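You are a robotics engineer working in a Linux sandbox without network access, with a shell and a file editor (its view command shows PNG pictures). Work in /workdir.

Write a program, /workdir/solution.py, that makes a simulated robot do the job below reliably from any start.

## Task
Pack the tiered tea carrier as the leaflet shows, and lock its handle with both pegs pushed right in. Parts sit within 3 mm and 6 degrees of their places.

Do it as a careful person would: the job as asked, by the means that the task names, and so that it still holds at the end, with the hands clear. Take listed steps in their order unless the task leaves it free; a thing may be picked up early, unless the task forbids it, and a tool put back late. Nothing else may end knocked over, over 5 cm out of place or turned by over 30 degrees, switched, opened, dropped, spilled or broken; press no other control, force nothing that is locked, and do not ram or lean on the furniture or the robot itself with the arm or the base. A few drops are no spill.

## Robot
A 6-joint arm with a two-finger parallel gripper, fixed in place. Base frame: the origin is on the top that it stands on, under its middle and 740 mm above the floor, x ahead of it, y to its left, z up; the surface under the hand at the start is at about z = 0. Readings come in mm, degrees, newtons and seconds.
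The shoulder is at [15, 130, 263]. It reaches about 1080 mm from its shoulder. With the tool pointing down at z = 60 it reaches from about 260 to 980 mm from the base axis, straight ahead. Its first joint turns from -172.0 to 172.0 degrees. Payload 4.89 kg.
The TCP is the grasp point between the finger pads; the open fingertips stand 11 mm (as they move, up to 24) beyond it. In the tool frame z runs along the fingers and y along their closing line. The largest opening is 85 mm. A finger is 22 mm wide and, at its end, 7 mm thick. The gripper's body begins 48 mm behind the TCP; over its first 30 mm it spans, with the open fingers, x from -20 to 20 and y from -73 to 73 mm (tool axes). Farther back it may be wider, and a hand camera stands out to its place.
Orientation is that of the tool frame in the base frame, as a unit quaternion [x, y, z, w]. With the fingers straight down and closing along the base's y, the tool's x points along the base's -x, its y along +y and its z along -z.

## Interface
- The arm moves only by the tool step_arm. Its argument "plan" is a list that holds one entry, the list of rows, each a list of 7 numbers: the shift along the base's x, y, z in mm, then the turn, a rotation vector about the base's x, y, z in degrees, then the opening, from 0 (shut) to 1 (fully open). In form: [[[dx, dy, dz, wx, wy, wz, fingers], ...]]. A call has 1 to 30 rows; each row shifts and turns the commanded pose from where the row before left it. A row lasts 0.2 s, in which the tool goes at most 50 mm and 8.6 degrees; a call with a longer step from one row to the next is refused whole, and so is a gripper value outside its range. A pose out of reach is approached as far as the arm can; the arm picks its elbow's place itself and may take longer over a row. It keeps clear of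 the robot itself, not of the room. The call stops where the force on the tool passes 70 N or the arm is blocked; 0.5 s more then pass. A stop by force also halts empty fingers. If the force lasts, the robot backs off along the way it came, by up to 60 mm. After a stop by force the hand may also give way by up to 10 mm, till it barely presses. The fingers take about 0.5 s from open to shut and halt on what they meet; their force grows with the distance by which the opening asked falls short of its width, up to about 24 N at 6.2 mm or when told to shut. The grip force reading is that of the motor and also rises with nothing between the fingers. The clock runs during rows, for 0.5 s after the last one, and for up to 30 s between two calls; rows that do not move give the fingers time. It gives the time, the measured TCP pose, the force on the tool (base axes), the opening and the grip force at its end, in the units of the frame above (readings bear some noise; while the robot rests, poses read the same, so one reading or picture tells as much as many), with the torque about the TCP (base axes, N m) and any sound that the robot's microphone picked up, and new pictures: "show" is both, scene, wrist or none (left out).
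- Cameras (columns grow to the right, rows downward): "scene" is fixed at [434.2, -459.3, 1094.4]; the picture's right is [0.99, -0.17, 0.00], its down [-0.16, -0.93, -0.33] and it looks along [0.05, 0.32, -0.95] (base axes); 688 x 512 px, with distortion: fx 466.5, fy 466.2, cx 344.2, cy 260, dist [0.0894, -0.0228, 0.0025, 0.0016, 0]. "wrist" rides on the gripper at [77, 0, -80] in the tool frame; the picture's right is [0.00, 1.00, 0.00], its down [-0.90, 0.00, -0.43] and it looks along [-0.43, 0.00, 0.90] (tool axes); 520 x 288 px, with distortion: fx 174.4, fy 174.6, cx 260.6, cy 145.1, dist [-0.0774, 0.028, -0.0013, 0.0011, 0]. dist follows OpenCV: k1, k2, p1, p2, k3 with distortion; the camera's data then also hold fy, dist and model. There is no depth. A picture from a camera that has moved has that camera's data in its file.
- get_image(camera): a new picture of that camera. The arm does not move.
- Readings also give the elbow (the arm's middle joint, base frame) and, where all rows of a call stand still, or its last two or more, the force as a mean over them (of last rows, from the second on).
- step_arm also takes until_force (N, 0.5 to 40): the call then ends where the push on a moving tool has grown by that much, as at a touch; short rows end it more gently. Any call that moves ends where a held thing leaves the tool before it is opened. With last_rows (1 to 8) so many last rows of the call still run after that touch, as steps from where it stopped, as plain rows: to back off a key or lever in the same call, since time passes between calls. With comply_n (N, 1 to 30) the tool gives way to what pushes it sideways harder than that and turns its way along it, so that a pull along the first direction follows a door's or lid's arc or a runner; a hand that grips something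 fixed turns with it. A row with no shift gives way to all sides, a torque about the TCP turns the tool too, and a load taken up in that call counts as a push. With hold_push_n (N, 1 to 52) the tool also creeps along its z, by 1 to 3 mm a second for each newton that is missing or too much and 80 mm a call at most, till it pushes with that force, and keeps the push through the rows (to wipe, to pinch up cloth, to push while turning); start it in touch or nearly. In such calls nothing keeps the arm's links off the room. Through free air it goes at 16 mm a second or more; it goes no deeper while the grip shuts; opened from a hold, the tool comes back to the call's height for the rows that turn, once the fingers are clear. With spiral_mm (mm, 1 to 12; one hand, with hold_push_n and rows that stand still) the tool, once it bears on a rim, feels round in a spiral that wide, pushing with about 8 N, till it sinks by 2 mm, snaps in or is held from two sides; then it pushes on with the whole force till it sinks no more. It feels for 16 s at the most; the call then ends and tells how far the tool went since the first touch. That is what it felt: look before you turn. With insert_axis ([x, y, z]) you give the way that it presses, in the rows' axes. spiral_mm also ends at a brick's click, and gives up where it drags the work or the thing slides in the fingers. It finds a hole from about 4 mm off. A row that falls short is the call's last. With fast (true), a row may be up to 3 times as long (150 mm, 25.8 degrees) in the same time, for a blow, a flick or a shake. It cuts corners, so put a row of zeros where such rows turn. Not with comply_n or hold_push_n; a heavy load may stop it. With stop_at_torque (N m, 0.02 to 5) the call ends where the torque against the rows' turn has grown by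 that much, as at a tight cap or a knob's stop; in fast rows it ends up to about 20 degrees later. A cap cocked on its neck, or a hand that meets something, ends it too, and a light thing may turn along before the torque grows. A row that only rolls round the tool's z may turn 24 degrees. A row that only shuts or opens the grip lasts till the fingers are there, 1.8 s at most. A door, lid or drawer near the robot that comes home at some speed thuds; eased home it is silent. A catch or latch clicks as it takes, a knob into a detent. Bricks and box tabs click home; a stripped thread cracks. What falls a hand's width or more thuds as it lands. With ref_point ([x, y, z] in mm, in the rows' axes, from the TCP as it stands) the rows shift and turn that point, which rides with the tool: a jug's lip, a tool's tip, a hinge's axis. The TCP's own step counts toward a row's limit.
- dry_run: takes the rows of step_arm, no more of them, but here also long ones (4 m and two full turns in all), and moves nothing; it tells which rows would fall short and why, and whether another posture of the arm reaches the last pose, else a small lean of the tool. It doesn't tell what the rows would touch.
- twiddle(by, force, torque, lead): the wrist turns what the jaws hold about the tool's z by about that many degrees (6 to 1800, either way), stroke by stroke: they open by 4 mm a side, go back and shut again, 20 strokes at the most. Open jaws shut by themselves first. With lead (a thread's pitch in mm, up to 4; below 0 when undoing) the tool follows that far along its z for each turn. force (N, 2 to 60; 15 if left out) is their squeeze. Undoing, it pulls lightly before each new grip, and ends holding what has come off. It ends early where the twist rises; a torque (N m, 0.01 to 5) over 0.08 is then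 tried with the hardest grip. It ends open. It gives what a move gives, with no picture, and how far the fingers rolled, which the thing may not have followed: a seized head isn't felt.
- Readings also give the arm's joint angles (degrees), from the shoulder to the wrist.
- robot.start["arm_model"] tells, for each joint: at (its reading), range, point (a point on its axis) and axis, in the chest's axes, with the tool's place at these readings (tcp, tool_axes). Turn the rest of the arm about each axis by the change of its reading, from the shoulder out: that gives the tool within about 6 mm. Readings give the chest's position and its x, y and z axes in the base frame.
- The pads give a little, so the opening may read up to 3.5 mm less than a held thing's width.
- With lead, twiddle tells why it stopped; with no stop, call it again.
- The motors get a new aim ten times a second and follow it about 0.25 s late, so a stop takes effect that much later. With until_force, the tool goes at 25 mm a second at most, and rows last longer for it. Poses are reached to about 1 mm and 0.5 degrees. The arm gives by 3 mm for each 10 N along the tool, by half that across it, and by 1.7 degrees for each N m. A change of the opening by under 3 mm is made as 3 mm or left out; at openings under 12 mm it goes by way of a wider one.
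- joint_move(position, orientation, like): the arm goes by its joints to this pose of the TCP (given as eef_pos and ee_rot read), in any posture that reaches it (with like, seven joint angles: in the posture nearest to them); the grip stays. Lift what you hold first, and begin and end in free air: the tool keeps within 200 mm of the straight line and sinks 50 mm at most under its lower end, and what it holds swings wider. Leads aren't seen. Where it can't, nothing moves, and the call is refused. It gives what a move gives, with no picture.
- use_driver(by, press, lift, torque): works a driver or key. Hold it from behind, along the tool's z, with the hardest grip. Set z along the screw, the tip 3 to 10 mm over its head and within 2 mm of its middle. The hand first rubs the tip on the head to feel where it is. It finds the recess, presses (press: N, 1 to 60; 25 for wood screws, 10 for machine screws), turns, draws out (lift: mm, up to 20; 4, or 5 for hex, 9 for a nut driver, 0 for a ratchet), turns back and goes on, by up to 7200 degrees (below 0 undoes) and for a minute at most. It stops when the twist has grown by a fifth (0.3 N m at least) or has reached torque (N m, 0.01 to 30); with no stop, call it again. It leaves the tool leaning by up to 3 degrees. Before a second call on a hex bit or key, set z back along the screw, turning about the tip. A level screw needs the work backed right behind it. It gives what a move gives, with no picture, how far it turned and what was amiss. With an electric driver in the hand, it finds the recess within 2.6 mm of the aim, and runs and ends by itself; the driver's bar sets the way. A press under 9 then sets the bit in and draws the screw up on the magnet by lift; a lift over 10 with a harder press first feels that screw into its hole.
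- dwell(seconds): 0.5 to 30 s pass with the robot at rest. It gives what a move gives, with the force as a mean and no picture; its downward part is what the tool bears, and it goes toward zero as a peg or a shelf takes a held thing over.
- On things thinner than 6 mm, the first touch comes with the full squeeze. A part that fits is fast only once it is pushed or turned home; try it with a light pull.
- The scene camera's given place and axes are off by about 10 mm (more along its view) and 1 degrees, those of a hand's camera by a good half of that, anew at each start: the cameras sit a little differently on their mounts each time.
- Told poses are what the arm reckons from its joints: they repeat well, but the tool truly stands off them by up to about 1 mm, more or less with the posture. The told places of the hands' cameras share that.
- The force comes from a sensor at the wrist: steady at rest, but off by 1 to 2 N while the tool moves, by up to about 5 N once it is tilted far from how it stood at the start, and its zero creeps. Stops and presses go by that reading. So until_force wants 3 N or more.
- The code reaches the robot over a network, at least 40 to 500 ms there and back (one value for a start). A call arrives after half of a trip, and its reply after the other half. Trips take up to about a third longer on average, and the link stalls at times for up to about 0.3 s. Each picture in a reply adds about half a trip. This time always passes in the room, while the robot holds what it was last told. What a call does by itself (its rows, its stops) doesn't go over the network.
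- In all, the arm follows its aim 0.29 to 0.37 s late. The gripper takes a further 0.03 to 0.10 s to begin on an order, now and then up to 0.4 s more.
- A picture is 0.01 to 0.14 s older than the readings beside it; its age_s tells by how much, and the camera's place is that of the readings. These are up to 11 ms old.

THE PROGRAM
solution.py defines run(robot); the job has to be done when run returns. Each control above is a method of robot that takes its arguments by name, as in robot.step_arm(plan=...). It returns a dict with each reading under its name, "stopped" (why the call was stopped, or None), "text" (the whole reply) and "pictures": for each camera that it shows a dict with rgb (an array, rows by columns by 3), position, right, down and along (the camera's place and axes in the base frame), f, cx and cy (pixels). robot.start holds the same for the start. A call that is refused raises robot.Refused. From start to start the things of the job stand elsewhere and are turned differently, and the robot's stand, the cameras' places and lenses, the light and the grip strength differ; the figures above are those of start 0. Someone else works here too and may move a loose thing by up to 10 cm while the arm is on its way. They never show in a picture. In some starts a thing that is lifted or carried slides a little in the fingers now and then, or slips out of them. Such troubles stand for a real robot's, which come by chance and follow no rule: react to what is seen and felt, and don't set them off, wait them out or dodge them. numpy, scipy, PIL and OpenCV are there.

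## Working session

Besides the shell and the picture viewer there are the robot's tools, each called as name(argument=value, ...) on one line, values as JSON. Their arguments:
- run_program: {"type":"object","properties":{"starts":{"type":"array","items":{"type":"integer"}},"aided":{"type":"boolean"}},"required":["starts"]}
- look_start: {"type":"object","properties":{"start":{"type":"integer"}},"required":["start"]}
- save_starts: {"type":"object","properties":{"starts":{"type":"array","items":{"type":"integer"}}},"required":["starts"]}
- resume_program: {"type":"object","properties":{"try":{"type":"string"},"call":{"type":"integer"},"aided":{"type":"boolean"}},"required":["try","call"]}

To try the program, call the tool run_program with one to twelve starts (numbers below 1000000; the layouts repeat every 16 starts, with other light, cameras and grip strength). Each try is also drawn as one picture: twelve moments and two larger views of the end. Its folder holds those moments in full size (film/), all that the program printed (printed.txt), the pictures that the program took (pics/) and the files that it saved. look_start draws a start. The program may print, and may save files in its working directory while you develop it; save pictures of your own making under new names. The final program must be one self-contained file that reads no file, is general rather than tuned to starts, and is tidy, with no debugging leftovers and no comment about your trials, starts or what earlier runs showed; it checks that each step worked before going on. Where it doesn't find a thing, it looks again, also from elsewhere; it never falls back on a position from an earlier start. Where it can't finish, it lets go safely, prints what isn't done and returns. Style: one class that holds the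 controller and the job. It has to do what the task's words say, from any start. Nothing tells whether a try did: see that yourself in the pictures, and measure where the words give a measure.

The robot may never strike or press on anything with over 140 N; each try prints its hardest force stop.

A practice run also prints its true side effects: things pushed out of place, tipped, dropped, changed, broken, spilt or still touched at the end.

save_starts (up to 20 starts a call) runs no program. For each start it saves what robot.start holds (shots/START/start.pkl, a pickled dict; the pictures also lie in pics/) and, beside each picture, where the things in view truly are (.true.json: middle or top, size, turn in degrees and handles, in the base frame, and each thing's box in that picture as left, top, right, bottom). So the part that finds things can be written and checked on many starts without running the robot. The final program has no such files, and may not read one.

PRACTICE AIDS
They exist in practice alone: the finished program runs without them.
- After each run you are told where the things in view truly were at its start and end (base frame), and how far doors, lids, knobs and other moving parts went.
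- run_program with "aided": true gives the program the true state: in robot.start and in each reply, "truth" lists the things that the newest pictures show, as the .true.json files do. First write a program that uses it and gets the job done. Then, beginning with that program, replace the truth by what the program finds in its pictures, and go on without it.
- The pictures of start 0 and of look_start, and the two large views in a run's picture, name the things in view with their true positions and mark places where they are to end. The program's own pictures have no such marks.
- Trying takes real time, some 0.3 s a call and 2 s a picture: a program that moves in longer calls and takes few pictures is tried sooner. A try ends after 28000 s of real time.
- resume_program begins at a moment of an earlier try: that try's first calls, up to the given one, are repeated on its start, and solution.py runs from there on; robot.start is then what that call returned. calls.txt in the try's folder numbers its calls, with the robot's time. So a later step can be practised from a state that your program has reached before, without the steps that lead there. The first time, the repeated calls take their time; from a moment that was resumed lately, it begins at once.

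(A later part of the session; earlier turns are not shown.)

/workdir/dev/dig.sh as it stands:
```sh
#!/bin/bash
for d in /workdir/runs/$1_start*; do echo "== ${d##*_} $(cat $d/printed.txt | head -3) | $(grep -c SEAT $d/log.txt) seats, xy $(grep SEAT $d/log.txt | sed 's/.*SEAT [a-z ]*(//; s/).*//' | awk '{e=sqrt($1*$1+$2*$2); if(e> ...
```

run_program(starts=[88,89,90,91,92,93,94,95,96,97,98,99], aided=false)

```text
start 88: the program ran to its end; ended at 622 s after 233 calls; force stops 0; side effects: none; picture: runs/046_start88/film.png
truly, at the start (base frame, mm): carrier frame middle [497.0, 329.0, 84.0], turned -140.0 degrees; caddy tier middle [210.0, 520.0, 26.0], turned -119.0 degrees; green tea caddy middle [61.0, 342.0, 17.0], turned -7.0 degrees; yellow tea caddy middle [61.0, 465.0, 17.0], turned -73.0 degrees; cup tier middle [229.0, 228.0, 26.0], turned -23.0 degrees; tasting cup middle [812.0, 146.0, 17.0], turned -125.0 degrees; tasting cup middle [880.0, 295.0, 17.0], turned 162.0 degrees; tasting cup middle [563.0, 69.0, 17.0], turned -153.0 degrees; carrier lid middle [718.0, 331.0, 16.0], turned -93.0 degrees; carrier handle middle [391.0, 74.0, 26.0], turned 12.0 degrees; locking peg middle [624.0, 191.0, 10.0], turned -174.0 degrees; locking peg middle [736.0, 133.0, 10.0], turned -61.0 degrees
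truly, at the end (base frame, mm): carrier frame middle [498.0, 330.0, 84.0], turned -140.0 degrees; caddy tier middle [498.0, 329.0, 39.0], turned -140.0 degrees; cup tier middle [499.0, 330.0, 85.0], turned 40.0 degrees; carrier lid middle [499.0, 329.0, 121.0], turned -140.0 degrees; carrier handle middle [499.0, 330.0, 165.0], turned 40.0 degrees; locking peg middle [430.0, 273.0, 161.0], turned -140.0 degrees; locking peg middle [566.0, 386.0, 161.0], turned 40.0 degrees; tea carrier leaflet middle [629.0, 627.0, 133.0], turned -3.0 degrees

start 89: the program ran to its end; ended at 814 s after 274 calls; force stops 0; side effects: none; picture: runs/046_start89/film.png
truly, at the start (base frame, mm): carrier frame middle [701.0, -173.0, 84.0], turned -54.0 degrees; caddy tier middle [566.0, 44.0, 26.0], turned -12.0 degrees; green tea caddy middle [289.0, 133.0, 17.0], turned -165.0 degrees; yellow tea caddy middle [422.0, 186.0, 17.0], turned 63.0 degrees; cup tier middle [249.0, -52.0, 26.0], turned -27.0 degrees; tasting cup middle [500.0, -305.0, 17.0], turned 56.0 degrees; tasting cup middle [913.0, -482.0, 17.0], turned 102.0 degrees; tasting cup middle [548.0, -468.0, 17.0], turned 17.0 degrees; carrier lid middle [828.0, -355.0, 16.0], turned -124.0 degrees; carrier handle middle [376.0, -377.0, 26.0], turned 151.0 degrees; locking peg middle [550.0, -189.0, 10.0], turned -132.0 degrees; locking peg middle [653.0, -470.0, 10.0], turned 22.0 degrees
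truly, at the end (base frame, mm): carrier frame middle [701.0, -173.0, 84.0], turned -55.0 degrees; caddy tier middle [701.0, -173.0, 39.0], turned -54.0 degrees; cup tier middle [701.0, -173.0, 85.0], turned -55.0 degrees; carrier lid middle [701.0, -172.0, 121.0], turned -55.0 degrees; carrier handle middle [701.0, -172.0, 165.0], turned 125.0 degrees; locking peg middle [753.0, -244.0, 161.0], turned -55.0 degrees; locking peg middle [650.0, -100.0, 161.0], turned 126.0 degrees; tea carrier leaflet middle [950.0, -112.0, 133.0], turned -43.0 degrees

start 90: the program ran to its end; ended at 931 s after 372 calls; force stops 0; side effects: none; picture: runs/046_start90/film.png
truly, at the start (base frame, mm): carrier frame middle [657.0, 384.0, 84.0], turned 85.0 degrees; caddy tier middle [303.0, 432.0, 26.0], turned -130.0 degrees; green tea caddy middle [-6.0, 252.0, 17.0], turned -24.0 degrees; yellow tea caddy middle [33.0, 354.0, 17.0], turned 132.0 degrees; cup tier middle [206.0, 172.0, 26.0], turned -25.0 degrees; tasting cup middle [871.0, 12.0, 17.0], turned 20.0 degrees; tasting cup middle [853.0, 318.0, 17.0], turned -140.0 degrees; tasting cup middle [910.0, 200.0, 17.0], turned -65.0 degrees; carrier lid middle [671.0, 36.0, 16.0], turned -162.0 degrees; carrier handle middle [479.0, 149.0, 26.0], turned 76.0 degrees; locking peg middle [635.0, 178.0, 10.0], turned -100.0 degrees; locking peg middle [791.0, 281.0, 10.0], turned 59.0 degrees
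truly, at the end (base frame, mm): carrier frame middle [707.0, 320.0, 84.0], turned 85.0 degrees; caddy tier middle [708.0, 320.0, 39.0], turned -95.0 degrees; cup tier middle [708.0, 320.0, 85.0], turned -95.0 degrees; carrier lid middle [708.0, 320.0, 121.0], turned 84.0 degrees; carrier handle middle [708.0, 320.0, 165.0], turned -95.0 degrees; locking peg middle [699.0, 232.0, 161.0], turned -95.0 degrees; locking peg middle [716.0, 408.0, 161.0], turned 85.0 degrees; tea carrier leaflet middle [749.0, 611.0, 133.0], turned 1.0 degrees

start 91: the program ran to its end; ended at 695 s after 251 calls; force stops 0; side effects: none; picture: runs/046_start91/film.png
truly, at the start (base frame, mm): carrier frame middle [378.0, 370.0, 84.0], turned 98.0 degrees; caddy tier middle [150.0, 360.0, 26.0], turned 2.0 degrees; green tea caddy middle [-45.0, 277.0, 17.0], turned 85.0 degrees; cup tier middle [124.0, 194.0, 26.0], turned 17.0 degrees; tasting cup middle [557.0, -19.0, 17.0], turned -173.0 degrees; tasting cup middle [871.0, 255.0, 17.0], turned 61.0 degrees; tasting cup middle [508.0, 235.0, 17.0], turned 177.0 degrees; carrier lid middle [808.0, 412.0, 16.0], turned -103.0 degrees; carrier handle middle [366.0, 101.0, 26.0], turned 126.0 degrees; locking peg middle [574.0, 265.0, 10.0], turned 178.0 degrees; locking peg middle [646.0, 353.0, 10.0], turned -30.0 degrees; tea carrier leaflet middle [647.0, 637.0, 133.0], turned -1.0 degrees
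truly, at the end (base frame, mm): carrier frame middle [377.0, 372.0, 84.0], turned 98.0 degrees; caddy tier middle [377.0, 372.0, 39.0], turned 98.0 degrees; cup tier middle [377.0, 372.0, 85.0], turned -82.0 degrees; carrier lid middle [378.0, 372.0, 121.0], turned 98.0 degrees; carrier handle middle [377.0, 372.0, 165.0], turned -82.0 degrees; locking peg middle [390.0, 285.0, 161.0], turned -82.0 degrees; locking peg middle [364.0, 460.0, 161.0], turned 98.0 degrees; tea carrier leaflet middle [647.0, 637.0, 133.0], turned -1.0 degrees

start 92: the program ran to its end; ended at 635 s after 240 calls; force stops 0; side effects: none; picture: runs/046_start92/film.png
truly, at the start (base frame, mm): carrier frame middle [428.0, -41.0, 84.0], turned -26.0 degrees; caddy tier middle [473.0, 290.0, 26.0], turned -118.0 degrees; green tea caddy middle [129.0, 190.0, 17.0], turned -134.0 degrees; yellow tea caddy middle [262.0, 321.0, 17.0], turned 43.0 degrees; cup tier middle [256.0, 94.0, 26.0], turned -32.0 degrees; tasting cup middle [636.0, -320.0, 17.0], turned 27.0 degrees; tasting cup middle [791.0, -181.0, 17.0], turned -87.0 degrees; tasting cup middle [802.0, -339.0, 17.0], turned -3.0 degrees; carrier lid middle [647.0, -101.0, 16.0], turned 49.0 degrees; carrier handle middle [298.0, -189.0, 26.0], turned -14.0 degrees; locking peg middle [422.0, -270.0, 10.0], turned 56.0 degrees; locking peg middle [698.0, -238.0, 10.0], turned 156.0 degrees
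truly, at the end (base frame, mm): carrier frame middle [432.0, -43.0, 84.0], turned -27.0 degrees; caddy tier middle [432.0, -42.0, 39.0], turned 154.0 degrees; cup tier middle [432.0, -42.0, 85.0], turned -27.0 degrees; carrier lid middle [432.0, -43.0, 121.0], turned -27.0 degrees; carrier handle middle [432.0, -43.0, 165.0], turned -27.0 degrees; locking peg middle [511.0, -82.0, 161.0], turned -27.0 degrees; locking peg middle [353.0, -3.0, 161.0], turned 153.0 degrees

start 93: the program ran to its end; ended at 646 s after 236 calls; force stops 0; side effects: none; picture: runs/046_start93/film.png
truly, at the start (base frame, mm): carrier frame middle [467.0, -342.0, 84.0], turned -95.0 degrees; caddy tier middle [656.0, -527.0, 26.0], turned -60.0 degrees; green tea caddy middle [821.0, -413.0, 17.0], turned 68.0 degrees; yellow tea caddy middle [940.0, -292.0, 17.0], turned 61.0 degrees; cup tier middle [743.0, -191.0, 26.0], turned -171.0 degrees; tasting cup middle [350.0, -196.0, 17.0], turned 61.0 degrees; tasting cup middle [131.0, -292.0, 17.0], turned 116.0 degrees; tasting cup middle [249.0, -384.0, 17.0], turned -86.0 degrees; carrier lid middle [293.0, -59.0, 16.0], turned 179.0 degrees; carrier handle middle [509.0, -132.0, 26.0], turned 24.0 degrees; locking peg middle [359.0, -332.0, 10.0], turned 106.0 degrees; locking peg middle [269.0, -325.0, 10.0], turned 77.0 degrees
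truly, at the end (base frame, mm): carrier frame middle [467.0, -342.0, 84.0], turned -95.0 degrees; caddy tier middle [467.0, -342.0, 39.0], turned -95.0 degrees; cup tier middle [467.0, -342.0, 85.0], turned 85.0 degrees; carrier lid middle [468.0, -342.0, 121.0], turned -95.0 degrees; carrier handle middle [467.0, -342.0, 165.0], turned -95.0 degrees; locking peg middle [460.0, -431.0, 161.0], turned -95.0 degrees; locking peg middle [475.0, -254.0, 161.0], turned 85.0 degrees

start 94: the program ran to its end; ended at 642 s after 240 calls; force stops 0; side effects: none; picture: runs/046_start94/film.png
truly, at the start (base frame, mm): carrier frame middle [514.0, 9.0, 84.0], turned -160.0 degrees; caddy tier middle [400.0, 208.0, 26.0], turned -9.0 degrees; green tea caddy middle [241.0, -113.0, 17.0], turned -2.0 degrees; yellow tea caddy middle [228.0, 290.0, 17.0], turned 164.0 degrees; cup tier middle [231.0, 77.0, 26.0], turned -51.0 degrees; tasting cup middle [816.0, -241.0, 17.0], turned -61.0 degrees; tasting cup middle [705.0, -436.0, 17.0], turned -153.0 degrees; tasting cup middle [842.0, -436.0, 17.0], turned 40.0 degrees; carrier lid middle [660.0, -127.0, 16.0], turned -158.0 degrees; carrier handle middle [329.0, -205.0, 26.0], turned 38.0 degrees; locking peg middle [412.0, -312.0, 10.0], turned 104.0 degrees; locking peg middle [566.0, -401.0, 10.0], turned -167.0 degrees
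truly, at the end (base frame, mm): carrier frame middle [515.0, 10.0, 84.0], turned -160.0 degrees; caddy tier middle [516.0, 9.0, 39.0], turned -160.0 degrees; cup tier middle [515.0, 9.0, 85.0], turned 20.0 degrees; carrier lid middle [515.0, 9.0, 121.0], turned -160.0 degrees; carrier handle middle [515.0, 9.0, 165.0], turned -160.0 degrees; locking peg middle [433.0, -21.0, 161.0], turned -160.0 degrees; locking peg middle [599.0, 40.0, 161.0], turned 20.0 degrees; tea carrier leaflet middle [930.0, -56.0, 133.0], turned -42.0 degrees

start 95: the program ran to its end; ended at 667 s after 242 calls; force stops 0; side effects: none; picture: runs/046_start95/film.png
truly, at the start (base frame, mm): carrier frame middle [434.0, 298.0, 84.0], turned -34.0 degrees; caddy tier middle [197.0, 303.0, 26.0], turned -3.0 degrees; green tea caddy middle [0.0, 160.0, 17.0], turned -102.0 degrees; yellow tea caddy middle [163.0, 418.0, 17.0], turned 12.0 degrees; cup tier middle [202.0, 102.0, 26.0], turned -10.0 degrees; tasting cup middle [600.0, 36.0, 17.0], turned 164.0 degrees; tasting cup middle [949.0, 106.0, 17.0], turned 38.0 degrees; tasting cup middle [538.0, 443.0, 17.0], turned 176.0 degrees; carrier lid middle [737.0, 256.0, 16.0], turned -162.0 degrees; carrier handle middle [428.0, 46.0, 26.0], turned 2.0 degrees; locking peg middle [590.0, 198.0, 10.0], turned -137.0 degrees; locking peg middle [844.0, 102.0, 10.0], turned 151.0 degrees
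truly, at the end (base frame, mm): carrier frame middle [433.0, 299.0, 84.0], turned -34.0 degrees; caddy tier middle [433.0, 298.0, 39.0], turned 147.0 degrees; cup tier middle [433.0, 298.0, 85.0], turned 147.0 degrees; carrier lid middle [433.0, 298.0, 121.0], turned 147.0 degrees; carrier handle middle [433.0, 299.0, 165.0], turned -34.0 degrees; locking peg middle [507.0, 250.0, 161.0], turned -34.0 degrees; locking peg middle [360.0, 348.0, 161.0], turned 146.0 degrees; tea carrier leaflet middle [616.0, 593.0, 133.0], turned -3.0 degrees

start 96: the program ran to its end; ended at 654 s after 236 calls; force stops 0; side effects: none; picture: runs/046_start96/film.png
truly, at the start (base frame, mm): carrier frame middle [523.0, -25.0, 84.0], turned 46.0 degrees; caddy tier middle [413.0, 185.0, 26.0], turned -90.0 degrees; green tea caddy middle [337.0, -29.0, 17.0], turned -76.0 degrees; yellow tea caddy middle [260.0, 300.0, 17.0], turned 5.0 degrees; cup tier middle [218.0, 104.0, 26.0], turned -40.0 degrees; tasting cup middle [729.0, -485.0, 17.0], turned 174.0 degrees; tasting cup middle [691.0, -370.0, 17.0], turned -95.0 degrees; tasting cup middle [798.0, -224.0, 17.0], turned 94.0 degrees; carrier lid middle [719.0, -125.0, 16.0], turned 136.0 degrees; carrier handle middle [317.0, -134.0, 26.0], turned 133.0 degrees; locking peg middle [458.0, -195.0, 10.0], turned 52.0 degrees; locking peg middle [533.0, -196.0, 10.0], turned -171.0 degrees
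truly, at the end (base frame, mm): carrier frame middle [523.0, -25.0, 84.0], turned 46.0 degrees; caddy tier middle [524.0, -25.0, 39.0], turned -134.0 degrees; cup tier middle [524.0, -25.0, 85.0], turned -134.0 degrees; carrier lid middle [523.0, -24.0, 121.0], turned -134.0 degrees; carrier handle middle [523.0, -25.0, 165.0], turned 46.0 degrees; locking peg middle [462.0, -89.0, 161.0], turned -134.0 degrees; locking peg middle [584.0, 39.0, 161.0], turned 46.0 degrees; tea carrier leaflet middle [850.0, 45.0, 133.0], turned -49.0 degrees

start 97: the program ran to its end; ended at 725 s after 246 calls; force stops 0; side effects: none; picture: runs/046_start97/film.png
truly, at the start (base frame, mm): carrier frame middle [527.0, 391.0, 84.0], turned 30.0 degrees; caddy tier middle [240.0, 387.0, 26.0], turned 86.0 degrees; green tea caddy middle [-42.0, 260.0, 17.0], turned 18.0 degrees; yellow tea caddy middle [30.0, 341.0, 17.0], turned -4.0 degrees; cup tier middle [157.0, 185.0, 26.0], turned -25.0 degrees; tasting cup middle [773.0, 336.0, 17.0], turned -111.0 degrees; tasting cup middle [925.0, 361.0, 17.0], turned -128.0 degrees; tasting cup middle [825.0, 417.0, 17.0], turned 147.0 degrees; carrier lid middle [689.0, 97.0, 16.0], turned -67.0 degrees; carrier handle middle [420.0, 154.0, 26.0], turned -149.0 degrees; locking peg middle [704.0, 324.0, 10.0], turned -111.0 degrees; locking peg middle [710.0, 247.0, 10.0], turned -104.0 degrees
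truly, at the end (base frame, mm): carrier frame middle [527.0, 391.0, 84.0], turned 30.0 degrees; caddy tier middle [527.0, 391.0, 39.0], turned 29.0 degrees; cup tier middle [527.0, 390.0, 85.0], turned 29.0 degrees; carrier lid middle [527.0, 391.0, 121.0], turned -151.0 degrees; carrier handle middle [526.0, 391.0, 165.0], turned -150.0 degrees; locking peg middle [450.0, 347.0, 161.0], turned -150.0 degrees; locking peg middle [604.0, 435.0, 161.0], turned 30.0 degrees; tea carrier leaflet middle [716.0, 623.0, 133.0], turned 4.0 degrees

start 98: the program ran to its end; ended at 715 s after 239 calls; force stops 0; side effects: none; picture: runs/046_start98/film.png
truly, at the start (base frame, mm): carrier frame middle [526.0, -50.0, 84.0], turned 37.0 degrees; caddy tier middle [454.0, 126.0, 26.0], turned -149.0 degrees; green tea caddy middle [168.0, 248.0, 17.0], turned 143.0 degrees; yellow tea caddy middle [416.0, 263.0, 17.0], turned -148.0 degrees; cup tier middle [234.0, -16.0, 26.0], turned -41.0 degrees; tasting cup middle [624.0, -353.0, 17.0], turned 40.0 degrees; tasting cup middle [749.0, -434.0, 17.0], turned 125.0 degrees; tasting cup middle [804.0, -327.0, 17.0], turned 40.0 degrees; carrier lid middle [755.0, -155.0, 16.0], turned -118.0 degrees; carrier handle middle [460.0, -197.0, 26.0], turned -50.0 degrees; locking peg middle [583.0, -157.0, 10.0], turned 28.0 degrees; locking peg middle [644.0, -276.0, 10.0], turned -114.0 degrees
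truly, at the end (base frame, mm): carrier frame middle [526.0, -50.0, 84.0], turned 37.0 degrees; caddy tier middle [526.0, -50.0, 39.0], turned 37.0 degrees; cup tier middle [527.0, -50.0, 85.0], turned -143.0 degrees; carrier lid middle [526.0, -50.0, 121.0], turned 37.0 degrees; carrier handle middle [526.0, -50.0, 165.0], turned -143.0 degrees; locking peg middle [456.0, -103.0, 161.0], turned -143.0 degrees; locking peg middle [597.0, 3.0, 161.0], turned 37.0 degrees; tea carrier leaflet middle [909.0, -5.0, 133.0], turned -45.0 degrees

start 99: the program ran to its end; ended at 1172 s after 430 calls; force stops 0; side effects: none; picture: runs/046_start99/film.png
truly, at the start (base frame, mm): carrier frame middle [483.0, 305.0, 84.0], turned 133.0 degrees; caddy tier middle [251.0, 415.0, 26.0], turned -170.0 degrees; green tea caddy middle [-31.0, 213.0, 17.0], turned -30.0 degrees; yellow tea caddy middle [6.0, 314.0, 17.0], turned -121.0 degrees; cup tier middle [237.0, 195.0, 26.0], turned -30.0 degrees; tasting cup middle [677.0, 466.0, 17.0], turned 163.0 degrees; tasting cup middle [893.0, 194.0, 17.0], turned -128.0 degrees; tasting cup middle [686.0, 56.0, 17.0], turned 2.0 degrees; carrier lid middle [902.0, 412.0, 16.0], turned 141.0 degrees; carrier handle middle [524.0, 101.0, 26.0], turned -5.0 degrees; locking peg middle [719.0, 378.0, 10.0], turned -27.0 degrees; locking peg middle [813.0, 231.0, 10.0], turned 99.0 degrees
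truly, at the end (base frame, mm): carrier frame middle [483.0, 304.0, 84.0], turned 133.0 degrees; caddy tier middle [483.0, 304.0, 39.0], turned 133.0 degrees; cup tier middle [482.0, 304.0, 85.0], turned -46.0 degrees; carrier lid middle [482.0, 304.0, 121.0], turned -46.0 degrees; carrier handle middle [484.0, 304.0, 165.0], turned 133.0 degrees; locking peg middle [544.0, 240.0, 161.0], turned -47.0 degrees; locking peg middle [422.0, 369.0, 161.0], turned 133.0 degrees
```

```bash
cd /workdir; dev/dig.sh 046
```

```text
== start88  | 9 seats, xy 0.9 z 0.6 | 14.4 0.3 14.8 -0.3  | 
== start89  | 11 seats, xy 7.2 z 0.6 | 12.6 0.1 15.4 -0.2  | [100]  the cup tier doesn't sit right;
== start90  | 9 seats, xy 0.8 z 0.3 | 13.7 1.1 0.8 14.0 0.8  | [33]  the caddy tier slipped;[85]  the yellow caddy slipped;[251]  the lid slipped;
== start91  | 9 seats, xy 1.2 z 0.4 | 14.0 1.1 0.4 15.1 0.0  | 
== start92  | 9 seats, xy 1.3 z 0.2 | 13.8 -0.2 13.8 1.1 0.4  | 
== start93  | 9 seats, xy 0.8 z 0.5 | 14.5 0.8 14.7 0.6  | 
== start94  | 9 seats, xy 1.6 z 1.4 | 12.8 0.1 14.5 0.3  | 
== start95  | 9 seats, xy 1.6 z 0.1 | 15.1 -0.2 15.0 -0.3  | 
== start96  | 9 seats, xy 0.9 z 0.2 | 13.7 0.5 15.0 -0.6  | 
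== start97  | 9 seats, xy 1.2 z 0.2 | 13.2 0.2 15.3 0.2  | 
== start98  | 9 seats, xy 1.1 z 0.6 | 14.7 0.8 13.9 0.3  | 
== start99  | 9 seats, xy 1.3 z 0.3 | 15.2 0.4 12.7 0.7  | [217]  the peg slipped;[276]  the peg slipped;[331]  the peg slipped;
```

```bash
cd /workdir; cat build.sh; ls; wc -l src/*.py; ls dev
```

```text
#!/bin/bash
cd /workdir
cat src/a_geom.py src/b_shapes.py src/c_vision.py src/d_arm.py src/e_job.py > solution.py
[ "$1" = dev ] && cat dev/tail.py >> solution.py
python3 -c "import ast;ast.parse(open('solution.py').read())"
build.sh
dev
pics
runs
shots
solution.py
src
start0
v
    83 src/a_geom.py
   228 src/b_shapes.py
   529 src/c_vision.py
   308 src/d_arm.py
   792 src/e_job.py
  1940 total
base.py
crop.py
data.py
dig.sh
drops.py
dry.pkl
ed.py
ex1.py
ex2.py
ex3.py
ex4.py
fake.py
fit1.pkl
fit2.pkl
fitdim.py
hook_big.py
hook_drop.py
hook_dropdata.py
hook_resume.py
hook_seat.py
hook_tilt.py
kin.py
lay.py
models.py
mont.py
mounts.pkl
p1.py
p2.py
p3.py
resume.txt
sol_014.py
src_014
src_017
src_020
src_024
src_027
src_034
src_044
sum.sh
sv.py
t1.py
t10.py
t11.py
t12.py
t13.py
t14.py
t15.py
t16.py
t17.py
t18.py
t19.py
t2.py
t20.py
t21.py
t22.py
t23.py
t24.py
t25.py
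t26.py
t27.py
t28.py
t29.py
t3.py
t30.py
t31.py
t32.py
t33.py
t34.py
t35.py
t36.py
t37.py
t38.py
t39.py
t4.py
t40.py
t41.py
t42.py
t43.py
t44.py
t45.py
t46.py
t47.py
t48.py
t49.py
t5.py
t50.py
t51.py
t52.py
t53.py
t54.py
t55.py
t56.py
t57.py
t6.py
t7.py
t8.py
t9.py
tail.py
vt.py
```

```bash
cd /workdir; sed -n 1,420p src/e_job.py
```

```text
# ---------------------------------------------------------------- the job

OPEN = 85.0
WHOLE_TABLE = np.array([SHOULDER[0], 0, 0]), 1100
SURE, LIKELY, CONFIRMED, LYING_THERE = 0.55, 0.36, 0.28, 0.55
IN_FINGERS, SLIDING = (1.5, 1.5, 0.01, 0.01, 0.01, 1.5), (0.5, 0.5, 4, 0.01, 0.01, 3)
TRIES = 10
OVER_POSTS = 192
UP = np.array([0, 0, 1.0])


def new_part(kind):
    """lie: how it lies, which is its kind while it is upright; T: its pose, if known; last: where it was last;
    grips: the ways to hold it that were last chosen from; misses: tool poses at which taking it has failed;
    seat: its pose in the frame, once it is packed."""
    return SimpleNamespace(kind=kind, lie=kind, shape=SHAPES[kind], T=None, last=None, fallen=False, grips=None, misses=[], seat=None)


def lay(part, lie, T):
    part.lie, part.shape, part.T = lie, SHAPES[lie], T


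def is_big(part):
    return part.shape.period == 180


def is_ready(part):
    """Whether a part can go straight to its seat: upright, and if it is small, on the table."""
    return part.lie == part.kind and (is_big(part) or part.T[2, 3] < 2)


def mislay(part, place):
    """Note that a part has fallen somewhere near a place."""
    lay(part, part.kind, None)
    part.last, part.fallen = place * [1, 1, 0], True


class Packer:
    def __init__(self, robot):
        self.robot = robot
        self.reply = robot.start
        self.opening = OPEN
        self.mount = CAMERA_MOUNT
        self.table = None
        self.outline = None
        self.leaflet = None
        self.room = []
        self.frame = new_part("frame")
        self.frame.seat = np.eye(4)
        self.parts = [self.frame] + [new_part(kind) for kind, _ in STEPS]
        self.held = None

    # ------------------------------------------------------------ moving

    def tool(self):
        T = pose(*self.reply["eef_pos"])
        T[:3, :3] = Rotation.from_quat(self.reply["ee_rot"]).as_matrix()
        return T

    def rows(self, path):
        path = np.concatenate([self.tool()[None], path])
        turn = Rotation.from_matrix(path[1:, :3, :3] @ np.swapaxes(path[:-1, :3, :3], 1, 2)).as_rotvec(degrees=True)
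        return np.c_[np.diff(path[:, :3, 3], axis=0), turn, np.full(len(turn), self.opening / OPEN)].tolist()

    def step(self, path, show="none", **options):
        """Go along tool poses. Tells whether something stopped the arm."""
        rows = self.rows(path)
        while rows:
            self.reply = self.robot.step_arm(plan=[rows[:30]], show="none" if rows[30:] else show, **options)
            rows = rows[30:]
            if self.held and self.reply["opening"] < self.held.part.grips.width * 0.7 - 2.5:
                self.lose()
            if self.reply["stopped"]:
                return True
        return False

    def lose(self):
        """Note that the held part has slipped out. Right over its seat, it has most likely fallen into it."""
        part, T, self.held = self.held.part, self.tool() @ self.held.T, None
        mislay(part, T[:3, 3])
        target = self.target(*self.next_step())
        if part.kind != "peg" and gap(T, target) < 25:
            part.T = nearest_turn(part.shape.period, target, T)
        raise RuntimeError(f"the {part.kind} slipped out of the fingers")

    def move(self, path, **options):
        if self.step(path, **options):
            raise RuntimeError(f"the arm was stopped ({self.reply['stopped']})")
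        if np.linalg.norm(self.tool()[:3, 3] - path[-1][:3, 3]) > 9:
            raise RuntimeError("the arm fell short")

    def straight(self, goal, pace):
        return line(self.tool(), goal, pace)

    def grip(self, opening, show="none"):
        self.opening = opening
        self.step([self.tool()], show)

    def in_reach(self, path):
        every = len(path) // 29 + 1
        return "would fall short" not in self.robot.dry_run(plan=[self.rows(path[::-every][::-1])])

    def obstacles(self, close=None, without=None):
        """Everything known to stand on the table. The hand may come close to the carrier and to one more part."""
        return self.room + [(part.shape.boxes, part.T, 0.3 if part is close or part.seat is not None else 5)
                            for part in self.parts if part.T is not None and part is not without]

    def outfit(self):
        """The fingers' opening, the obstacles and the load, as the checks of a path take them."""
        if not self.held:
            return self.opening, self.obstacles(), None
        part = self.held.part
        others = self.obstacles(without=part)
        return part.grips.width, others, (part.shape.boxes, self.held.T, others)

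    def way_to(self, goals):
        """The number of the first of these tool poses that has a clear way, and that way."""
        for number, goal in enumerate(goals):
            path = route(self.tool(), goal, *self.outfit(), 30 if self.held else 42)
            if path is not None and self.in_reach(path):
                return number, path
        raise RuntimeError("there is no clear way")

    # ------------------------------------------------------------ looking

    def snap(self, path, **options):
        """A picture from the hand, at rest after a move."""
        self.move([*path, path[-1]], show="wrist", **options)
        return self.last_view()

    def last_view(self):
        picture, tool = self.reply["pictures"]["wrist"], pose(*self.reply["eef_pos"])
        tool[:3, :3] = (camera_pose(picture) @ inv(CAMERA_MOUNT))[:3, :3]
        view = make_view(picture, tool @ self.mount)
        view.tool = tool
        mask_hand(view, self.reply["opening"], 9 if self.mount is CAMERA_MOUNT else 4)
        view.table = table_tone(view) if self.table is None else self.table
        return view

    def overview(self):
        picture = self.robot.get_image(camera="scene")["pictures"]["scene"]
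        view = make_view(picture, camera_pose(picture))
        view.table = table_tone(view)
        return view

    def look_at(self, point, distance, yaw=None, slant=np.eye(4)):
        """A picture of a point from about above it, or at a slant, with the camera towards yaw as far as can be."""
        now = polar(self.tool())[3]
        goals, costs = [], []
        for turn, lean, farther in itertools.product(range(-180, 180, 20), (-12, -27, 3, 18, -42), (0, 60, 130)):
            T = pose(*point) @ slant @ hand_pose(0, 0, 0, (now if yaw is None else yaw) + turn, lean)
            goals.append(T @ pose(pitch=-13) @ pose(z=-distance - farther) @ pose(pitch=13) @ pose(*-CAMERA_MOUNT[:3, 3]))
            costs.append(abs(turn) / (150 if yaw is None else 30) + ((lean + 12) / 20) ** 2 + farther / 50)
        self.opening = OPEN
        costs = costs + 3 * crowding(clearances(np.array(goals), *self.outfit()) - 8)
        for boxes, place, _ in self.obstacles():
            costs += 3 * blocked((inv(place) @ goals @ CAMERA_MOUNT)[:, :3, 3], carry(inv(place), point[None])[0], boxes, 0)
        return self.snap(self.way_to(cheapest(goals, costs, 8))[1])

    def look_round(self, point, distance, slant, sides):
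        """Slanting pictures of a point from those of some sides that the hand can get to."""
        views = []
        for side in polar(self.tool())[3] + np.array(sides):
            self.attempt(lambda: views.append(self.look_at(point, distance, None, pose(yaw=side, pitch=slant) @ pose(yaw=-side))))
        return views

    def survey(self):
        """Pictures of the whole table from high up, all round the middle of the scene camera's view."""
        camera = camera_pose(self.robot.start["pictures"]["scene"])
        middle = polar(camera @ pose(z=-camera[2, 3] / camera[2, 2]))[0]
        views = []
        for aside, radius, height, turn in ((-35, 480, 380, 180), (0, 500, 380, 180), (35, 460, 380, 180),
                                            (45, 400, 340, 90), (5, 400, 340, 45), (-40, 400, 340, 20)):
            goals = from_polar([(bearing, radius + farther, height, bearing + turn, -10, 0)
                                for bearing in middle + aside * np.array([1, 0.7, 0.4, 0]) for farther in (0, 60, 120)])
            views.append(self.snap(self.way_to(goals[clearances(goals, OPEN, []).min(1) > 5])[1]))
        return views

    def learn_mount(self, views, known):
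        """Calibrate the hand's camera on big parts; known: their kinds and rough poses."""
        fits = []
        for kind, T in known:
            shape, matches = SHAPES[kind], []
            for view in (view for view in views if shown(shape, T, view) > 0.6):
                starts = [T] + [nearest_turn(180, near, T) for near in search(shape, view, T[:3, 3], 24, 1)]
                fit = max((fit_edges(shape, start, [view]) for start in starts), key=lambda fit: fit.share)
                matches += fit.matches if fit.share > 0.55 else []
            if len(matches) > 1:
                fits.append(SimpleNamespace(shape=shape, T=T, matches=matches))
        self.mount = calibrate(fits, views, self.mount)

    def on_table(self, point, margin=-15):
        return cv2.pointPolygonTest(self.outline, (float(point[0]), float(point[1])), True) > margin

    def is_free(self, kind, T):
        """Whether a part could stand there, with all else that is known."""
        others = [(boxes, place, 0) for boxes, place, _ in self.obstacles()] + [(PLATE, np.eye(4), 0)]
        boxes = SHAPES[kind].boxes
        return self.on_table(T[:3, 3]) and body_gaps(T[None], boxes if kind == "frame" or T[2, 3] > 2 else hull(boxes), others).min() > -6

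    def rate(self, part, T, views):
        """Judge a guess at where a part stands, minding what its neighbours hide."""
        return judge(part.kind, T, views, [(other.shape.boxes, other.T) for other in self.parts
                                           if other is not part and other.T is not None and gap(other.T, T) < 260])

    def seek(self, parts, views, centre, radius):
        """Look for parts that are alike and stand on the table."""
        kind, fits = parts[0].kind, []
        for view in [*views, None]:
            for T in search(SHAPES[kind], view, centre, radius, 4) if view else ():
                if self.is_free(kind, T) and all(gap(T, fit.T) > 8 for fit in fits if fit.quality > LIKELY):
                    fits.append(self.rate(parts[0], T, views))
            for fit in sorted(fits, key=lambda fit: -fit.quality):
                if fit.quality > (SURE if view else LIKELY) and self.is_free(kind, fit.T):
                    parts.pop().T = fit.T
                    if not parts:
                        return

    def seek_all(self, views):
        for kind in KINDS:
            if missing := [part for part in self.parts if part.kind == kind and part.T is None]:
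                self.seek(missing, views, *WHOLE_TABLE)

    def mind_leaflet(self, views, centre, radius):
        """Look for the leaflet, so as to keep clear of it and of the wall behind it. Tells whether it was seen."""
        leaflet = find_leaflet(views, centre, radius)
        if leaflet is not None:
            self.leaflet, self.room = leaflet, [(LEAFLET[0], leaflet @ LEAFLET[1], 14), (BEHIND_LEAFLET, leaflet, 14)]
        return leaflet is not None

    def take_stock(self):
        """Find the leaflet and every part, and calibrate the hand's camera on the way."""
        views = self.survey()
        self.table = np.median([view.table for view in views], axis=0)
        for view in views:
            view.table = self.table
        rough = [(kind, best_guess(kind, views, *WHOLE_TABLE)) for kind in ("frame", "caddy tier", "lid", "handle")]
        self.learn_mount(views, [(kind, T) for kind, T in rough if T is not None])
        scene = self.overview()
        self.outline = table_outline(views + [scene])
        if not self.mind_leaflet([scene], WHOLE_TABLE[0], 1300):
            self.mind_leaflet(views, WHOLE_TABLE[0], 1300)
        self.seek_all(views)
        if self.room:
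            self.attempt(lambda: views.append(self.look_at((self.leaflet @ pose(y=-130))[:3, 3], 380)))
            self.mind_leaflet(views, self.leaflet[:3, 3], 80)
        if self.frame.T is None:
            self.hunt(self.frame)
        bearing = polar(self.frame.T)[0]
        views += [self.look_at(self.frame.T[:3, 3] + 40 * UP, 260, bearing + turn) for turn in (30, 120, 210, 300)]
        self.learn_mount(views, [(part.kind, part.T) for part in self.parts if part.T is not None and is_big(part)])
        for part in self.parts:
            if part.T is not None:
                part.T = judge(part.kind, part.T, views).T
        self.seek_all(views)

    def surroundings(self, without):
        """The table's outline, and the lumps of all that is known but one part, in the base frame, the small things first."""
        others = sorted((part for part in self.parts if part is not without and part.T is not None), key=lambda part: part.shape.size)
        leaflet = [carry(self.leaflet, LEAFLET_TILES)] if self.room else []
        return SimpleNamespace(outline=self.outline, things=[carry(part.T, part.shape.lumps) for part in others] + leaflet)

    def examine(self, part, spot, views, again=True):
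        """Look closely at a spot from three sides. Tells whether the part lies there, and if so notes how.
        A big part that is only half made out gets a second look, where it seems to be."""
        before, part.T = part.T, level_pose(part.shape, spot, 0)
        closer = self.look_round(spot, 100 + 1.7 * part.shape.size, 35, (0, 120, 240))
        part.T, fit = before, find_lie(part.kind, views + closer, self.surroundings(part), spot)
        shape = SHAPES[fit.lie]
        if fit.rating < LYING_THERE + 0.07 * is_big(part):
            return again and is_big(part) and fit.rating > 0.42 and self.examine(part, middle_of(shape, fit.T), views, False)
        if min(carry(fit.T, shape.lumps)[..., 2].min(), body_gaps(fit.T[None], shape.boxes, self.obstacles(without=part)).min()) > 9:
            return False
        leans = is_big(part) and tilt_of(fit.T) > 2
        lay(part, fit.lie, fit.T if leans else levelled(shape, fit.T))
        return True

    def look_for(self, part, place):
        """Look for a part round a place. One that has fallen may lie in any way, also on another part, and may have moved the carrier."""
        views = [self.look_at(place, 330)]
        self.seek([part], views, place, 320)
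        kind, seat = self.next_step()
        if part.T is None and part.fallen and part.kind == kind != "peg":
            self.seek([part], views, self.frame.T[:3, 3] + seat[2, 3] * UP, 50)
        if part.T is None or (part.fallen and not is_big(part) and part.T[2, 3] < 2):
            views += self.look_round(place, 330, 20, (90, -90))
            known = self.surroundings(part)
            spots = locate(part.shape, [make_mask(part.kind, view, known) for view in views], known, place, 300, 3)
            if part.fallen and is_big(part) and gap(pose(*place), self.frame.T) < 100:
                spots = [self.frame.T[:3, 3] + (seat[2, 3] + 25 + part.shape.middle[2]) * UP] + spots
            any(self.examine(part, spot, views[:1]) for spot in spots if self.on_table(spot))
        if part.fallen and part.T is not None and gap(part.T, self.frame.T) < 300:
            any(self.track_carrier(view, [(part.shape.boxes, part.T)]) for view in views)

    def hunt(self, part):
        """Look for a part where it was last, then where the scene camera hints at it, then all over the table."""
        def places():
            if part.last is not None:
                yield part.last
            for T in search(SHAPES[part.kind], self.overview(), *WHOLE_TABLE, 6):
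                if self.is_free(part.kind, T):
                    yield T[:3, 3]
            for place in lattice(*[range(-1050, 1051, 300)] * 2, [0]):
                if self.on_table(place, 60) and np.linalg.norm(place) > 300:
                    yield place

        for place in places():
            self.attempt(partial(self.look_for, part, place))
            if part.T is not None:
                return
        raise RuntimeError(f"the {part.kind} can't be found")

    def track(self, part, views):
        """Measure a loose part anew; it may have been moved. Tells whether it still lies about as it did."""
        before = part.T
        if part.lie != part.kind:
            middle = middle_of(part.shape, before)
            mask = close_up(make_mask(part.kind, views[-1], self.surroundings(part)), middle, 2 * part.shape.size)
            edges = fit_edges(SHAPES[part.kind], before @ own_frame(part.lie), views, (0.5,) * 6)
            if overlap(part.shape, before, [mask]) < 0.45 and edges.share < 0.5:
                mislay(part, middle)
            return part.T is not None
        fits = [self.rate(part, before, views)]
        if fits[0].quality < SURE:
            fits += [self.rate(part, T, views) for T in search(part.shape, views[-1], before[:3, 3], 18, 2)]
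        fit = max(fits, key=lambda fit: fit.quality)
        if fit.quality > (CONFIRMED if is_ready(part) else CONFIRMED / 2):
            part.T = nearest_turn(part.shape.period, fit.T, before)
        else:
            part.T, part.last = None, before[:3, 3] * [1, 1, 0]
            self.seek([part], views[-1:], part.last, 130)
        return part.T is not None and gap(part.T, before) < 12 and abs(wrap(yaw_of(part.T) - yaw_of(before))) < 12

    def look_again(self):
        """After a mishap, measure anew the loose parts below the empty hand: one may have been knocked or moved."""
        below = self.tool()
        near = [part for part in self.parts if part.seat is None and part.T is not None and is_ready(part) and gap(part.T, below) < 200]
        if near and not self.held:
            views = [self.look_at(below[:3, 3] * [1, 1, 0], 330)]
            for part in near:
                self.track(part, views)
            for part in near:
                if part.T is None:
                    self.look_for(part, part.last)

    def packed(self):
        return [part for part in self.parts if part.seat is not None]

    def next_step(self):
        return STEPS[len(self.packed()) - 1]

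    def carrier(self):
        """The frame and all that is packed in it, as one shape."""
        return joined([(part.shape, part.seat) for part in self.packed()])

    def set_frame(self, T):
        for part in self.packed():
            part.T = T @ part.seat

    def track_carrier(self, view, screens=()):
        """Measure the carrier anew; it may have been nudged or moved. Tells whether the picture confirms a pose."""
        carrier, before = self.carrier(), self.frame.T
        fit = fit_edges(carrier, before, [view], (1, 1, 0.3, 0.05, 0.05, 0.5), screens=screens)
        if fit.share < 0.6 and fit.count > 40:
            starts = [before @ pose(*shift) for shift in lattice((-16, -8, 0, 8, 16), (-4, 4), [0])]
            starts += search_edges(carrier, before, view, screens, 8)
            other = max((fit_edges(carrier, T, [view], screens=screens) for T in starts), key=lambda fit: fit.share * min(fit.count, 120))
            if other.share > fit.share + 0.12 and other.count > max(40, 0.6 * min(fit.count, 120)):
                fit = other
        if fit.share > 0.45:
            self.set_frame(fit.T)
        return fit.share > 0.45 and fit.count > 40

    def track_held(self, view):
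        """Measure how a big held part has slid down or turned in the fingers. A small one is only felt."""
        held, screens = self.held, [(self.carrier().boxes, self.frame.T)]
        if held.seen is None:
            return
        before = view.tool @ held.seen
        fits = [fit_edges(held.part.shape, before @ pose(z=-slide, yaw=turn), [view], SLIDING, 2.5, screens)
                for slide in (0, 3, 6) for turn in ((0, -4, 4, -8, 8) if held.part.kind == "lid" else (0,))]
        fit = max(fits, key=lambda fit: fit.share + 0.1 * (fit is fits[0]))
        if fit.share < 0.28:
            self.get_clear()
            self.put_back()
            raise RuntimeError(f"the {held.part.kind} has slid too far in the fingers")
        if fit.share > 0.45:
            moved = inv(before) @ fit.T
            slip = pose(z=moved[2, 3], yaw=yaw_of(moved))
            held.T, held.seen = held.T @ slip, held.seen @ slip

    # ------------------------------------------------------------ taking a part

    def way_in(self, grasp, part):
        """The pose from which the open hand looks at a part and goes straight for it."""
        for hover in (grasp @ pose(z=-85), shifted(grasp @ pose(z=-40), 45 * UP), shifted(grasp, 80 * UP), grasp @ pose(z=-55)):
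            if clearances(line(grasp, hover, 10, True), part.grips.wide, self.obstacles(part)).min() > 0:
                return hover
        return None

    def put_costs(self, part, puts):
        """How well the hand fits at these tool poses, and on the way down to them, with the fingers eased."""
        opening, others, flat = part.grips.loose, self.obstacles(without=part), puts.reshape(-1, 4, 4)
        gaps = np.min([clearances(shifted(flat, lift * UP), opening, others) for lift in (0, 25, 60, 110)], axis=0)
        return crowding(gaps).reshape(puts.shape[:-2])

    def choose_grasp(self, part, grips, targets):
        """The best of these ways to hold a part that suits both its place and one of the targets, or None."""
        part.grips, sides, others = grips, part.T @ turns(part.shape.period), self.obstacles(without=part)
        takes = sides[:, None] @ grips.poses
        puts = self.put_costs(part, targets[:, None] @ grips.poses)
        costs = crowding(clearances(takes.reshape(-1, 4, 4), grips.wide, self.obstacles(part))).reshape(len(sides), -1)
        costs += puts.min(0) + grips.costs + 0.15 * (1 - takes[..., :3, 0] @ self.tool()[:3, 0])
        costs += sum(2 * np.exp(-(((takes - miss) / [0.4, 0.4, 0.4, 30]) ** 2).sum((2, 3))) for miss in part.misses)
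        for side, i in cheapest(list(np.ndindex(costs.shape)), costs.ravel(), 20):
            grasp = takes[side, i]
            hover = self.way_in(grasp, part)
            shifts = None if hover is None else way_out(grasp, grips.rise, grips.width, others, (part.shape.boxes, inv(grips.poses[i]), others))
```

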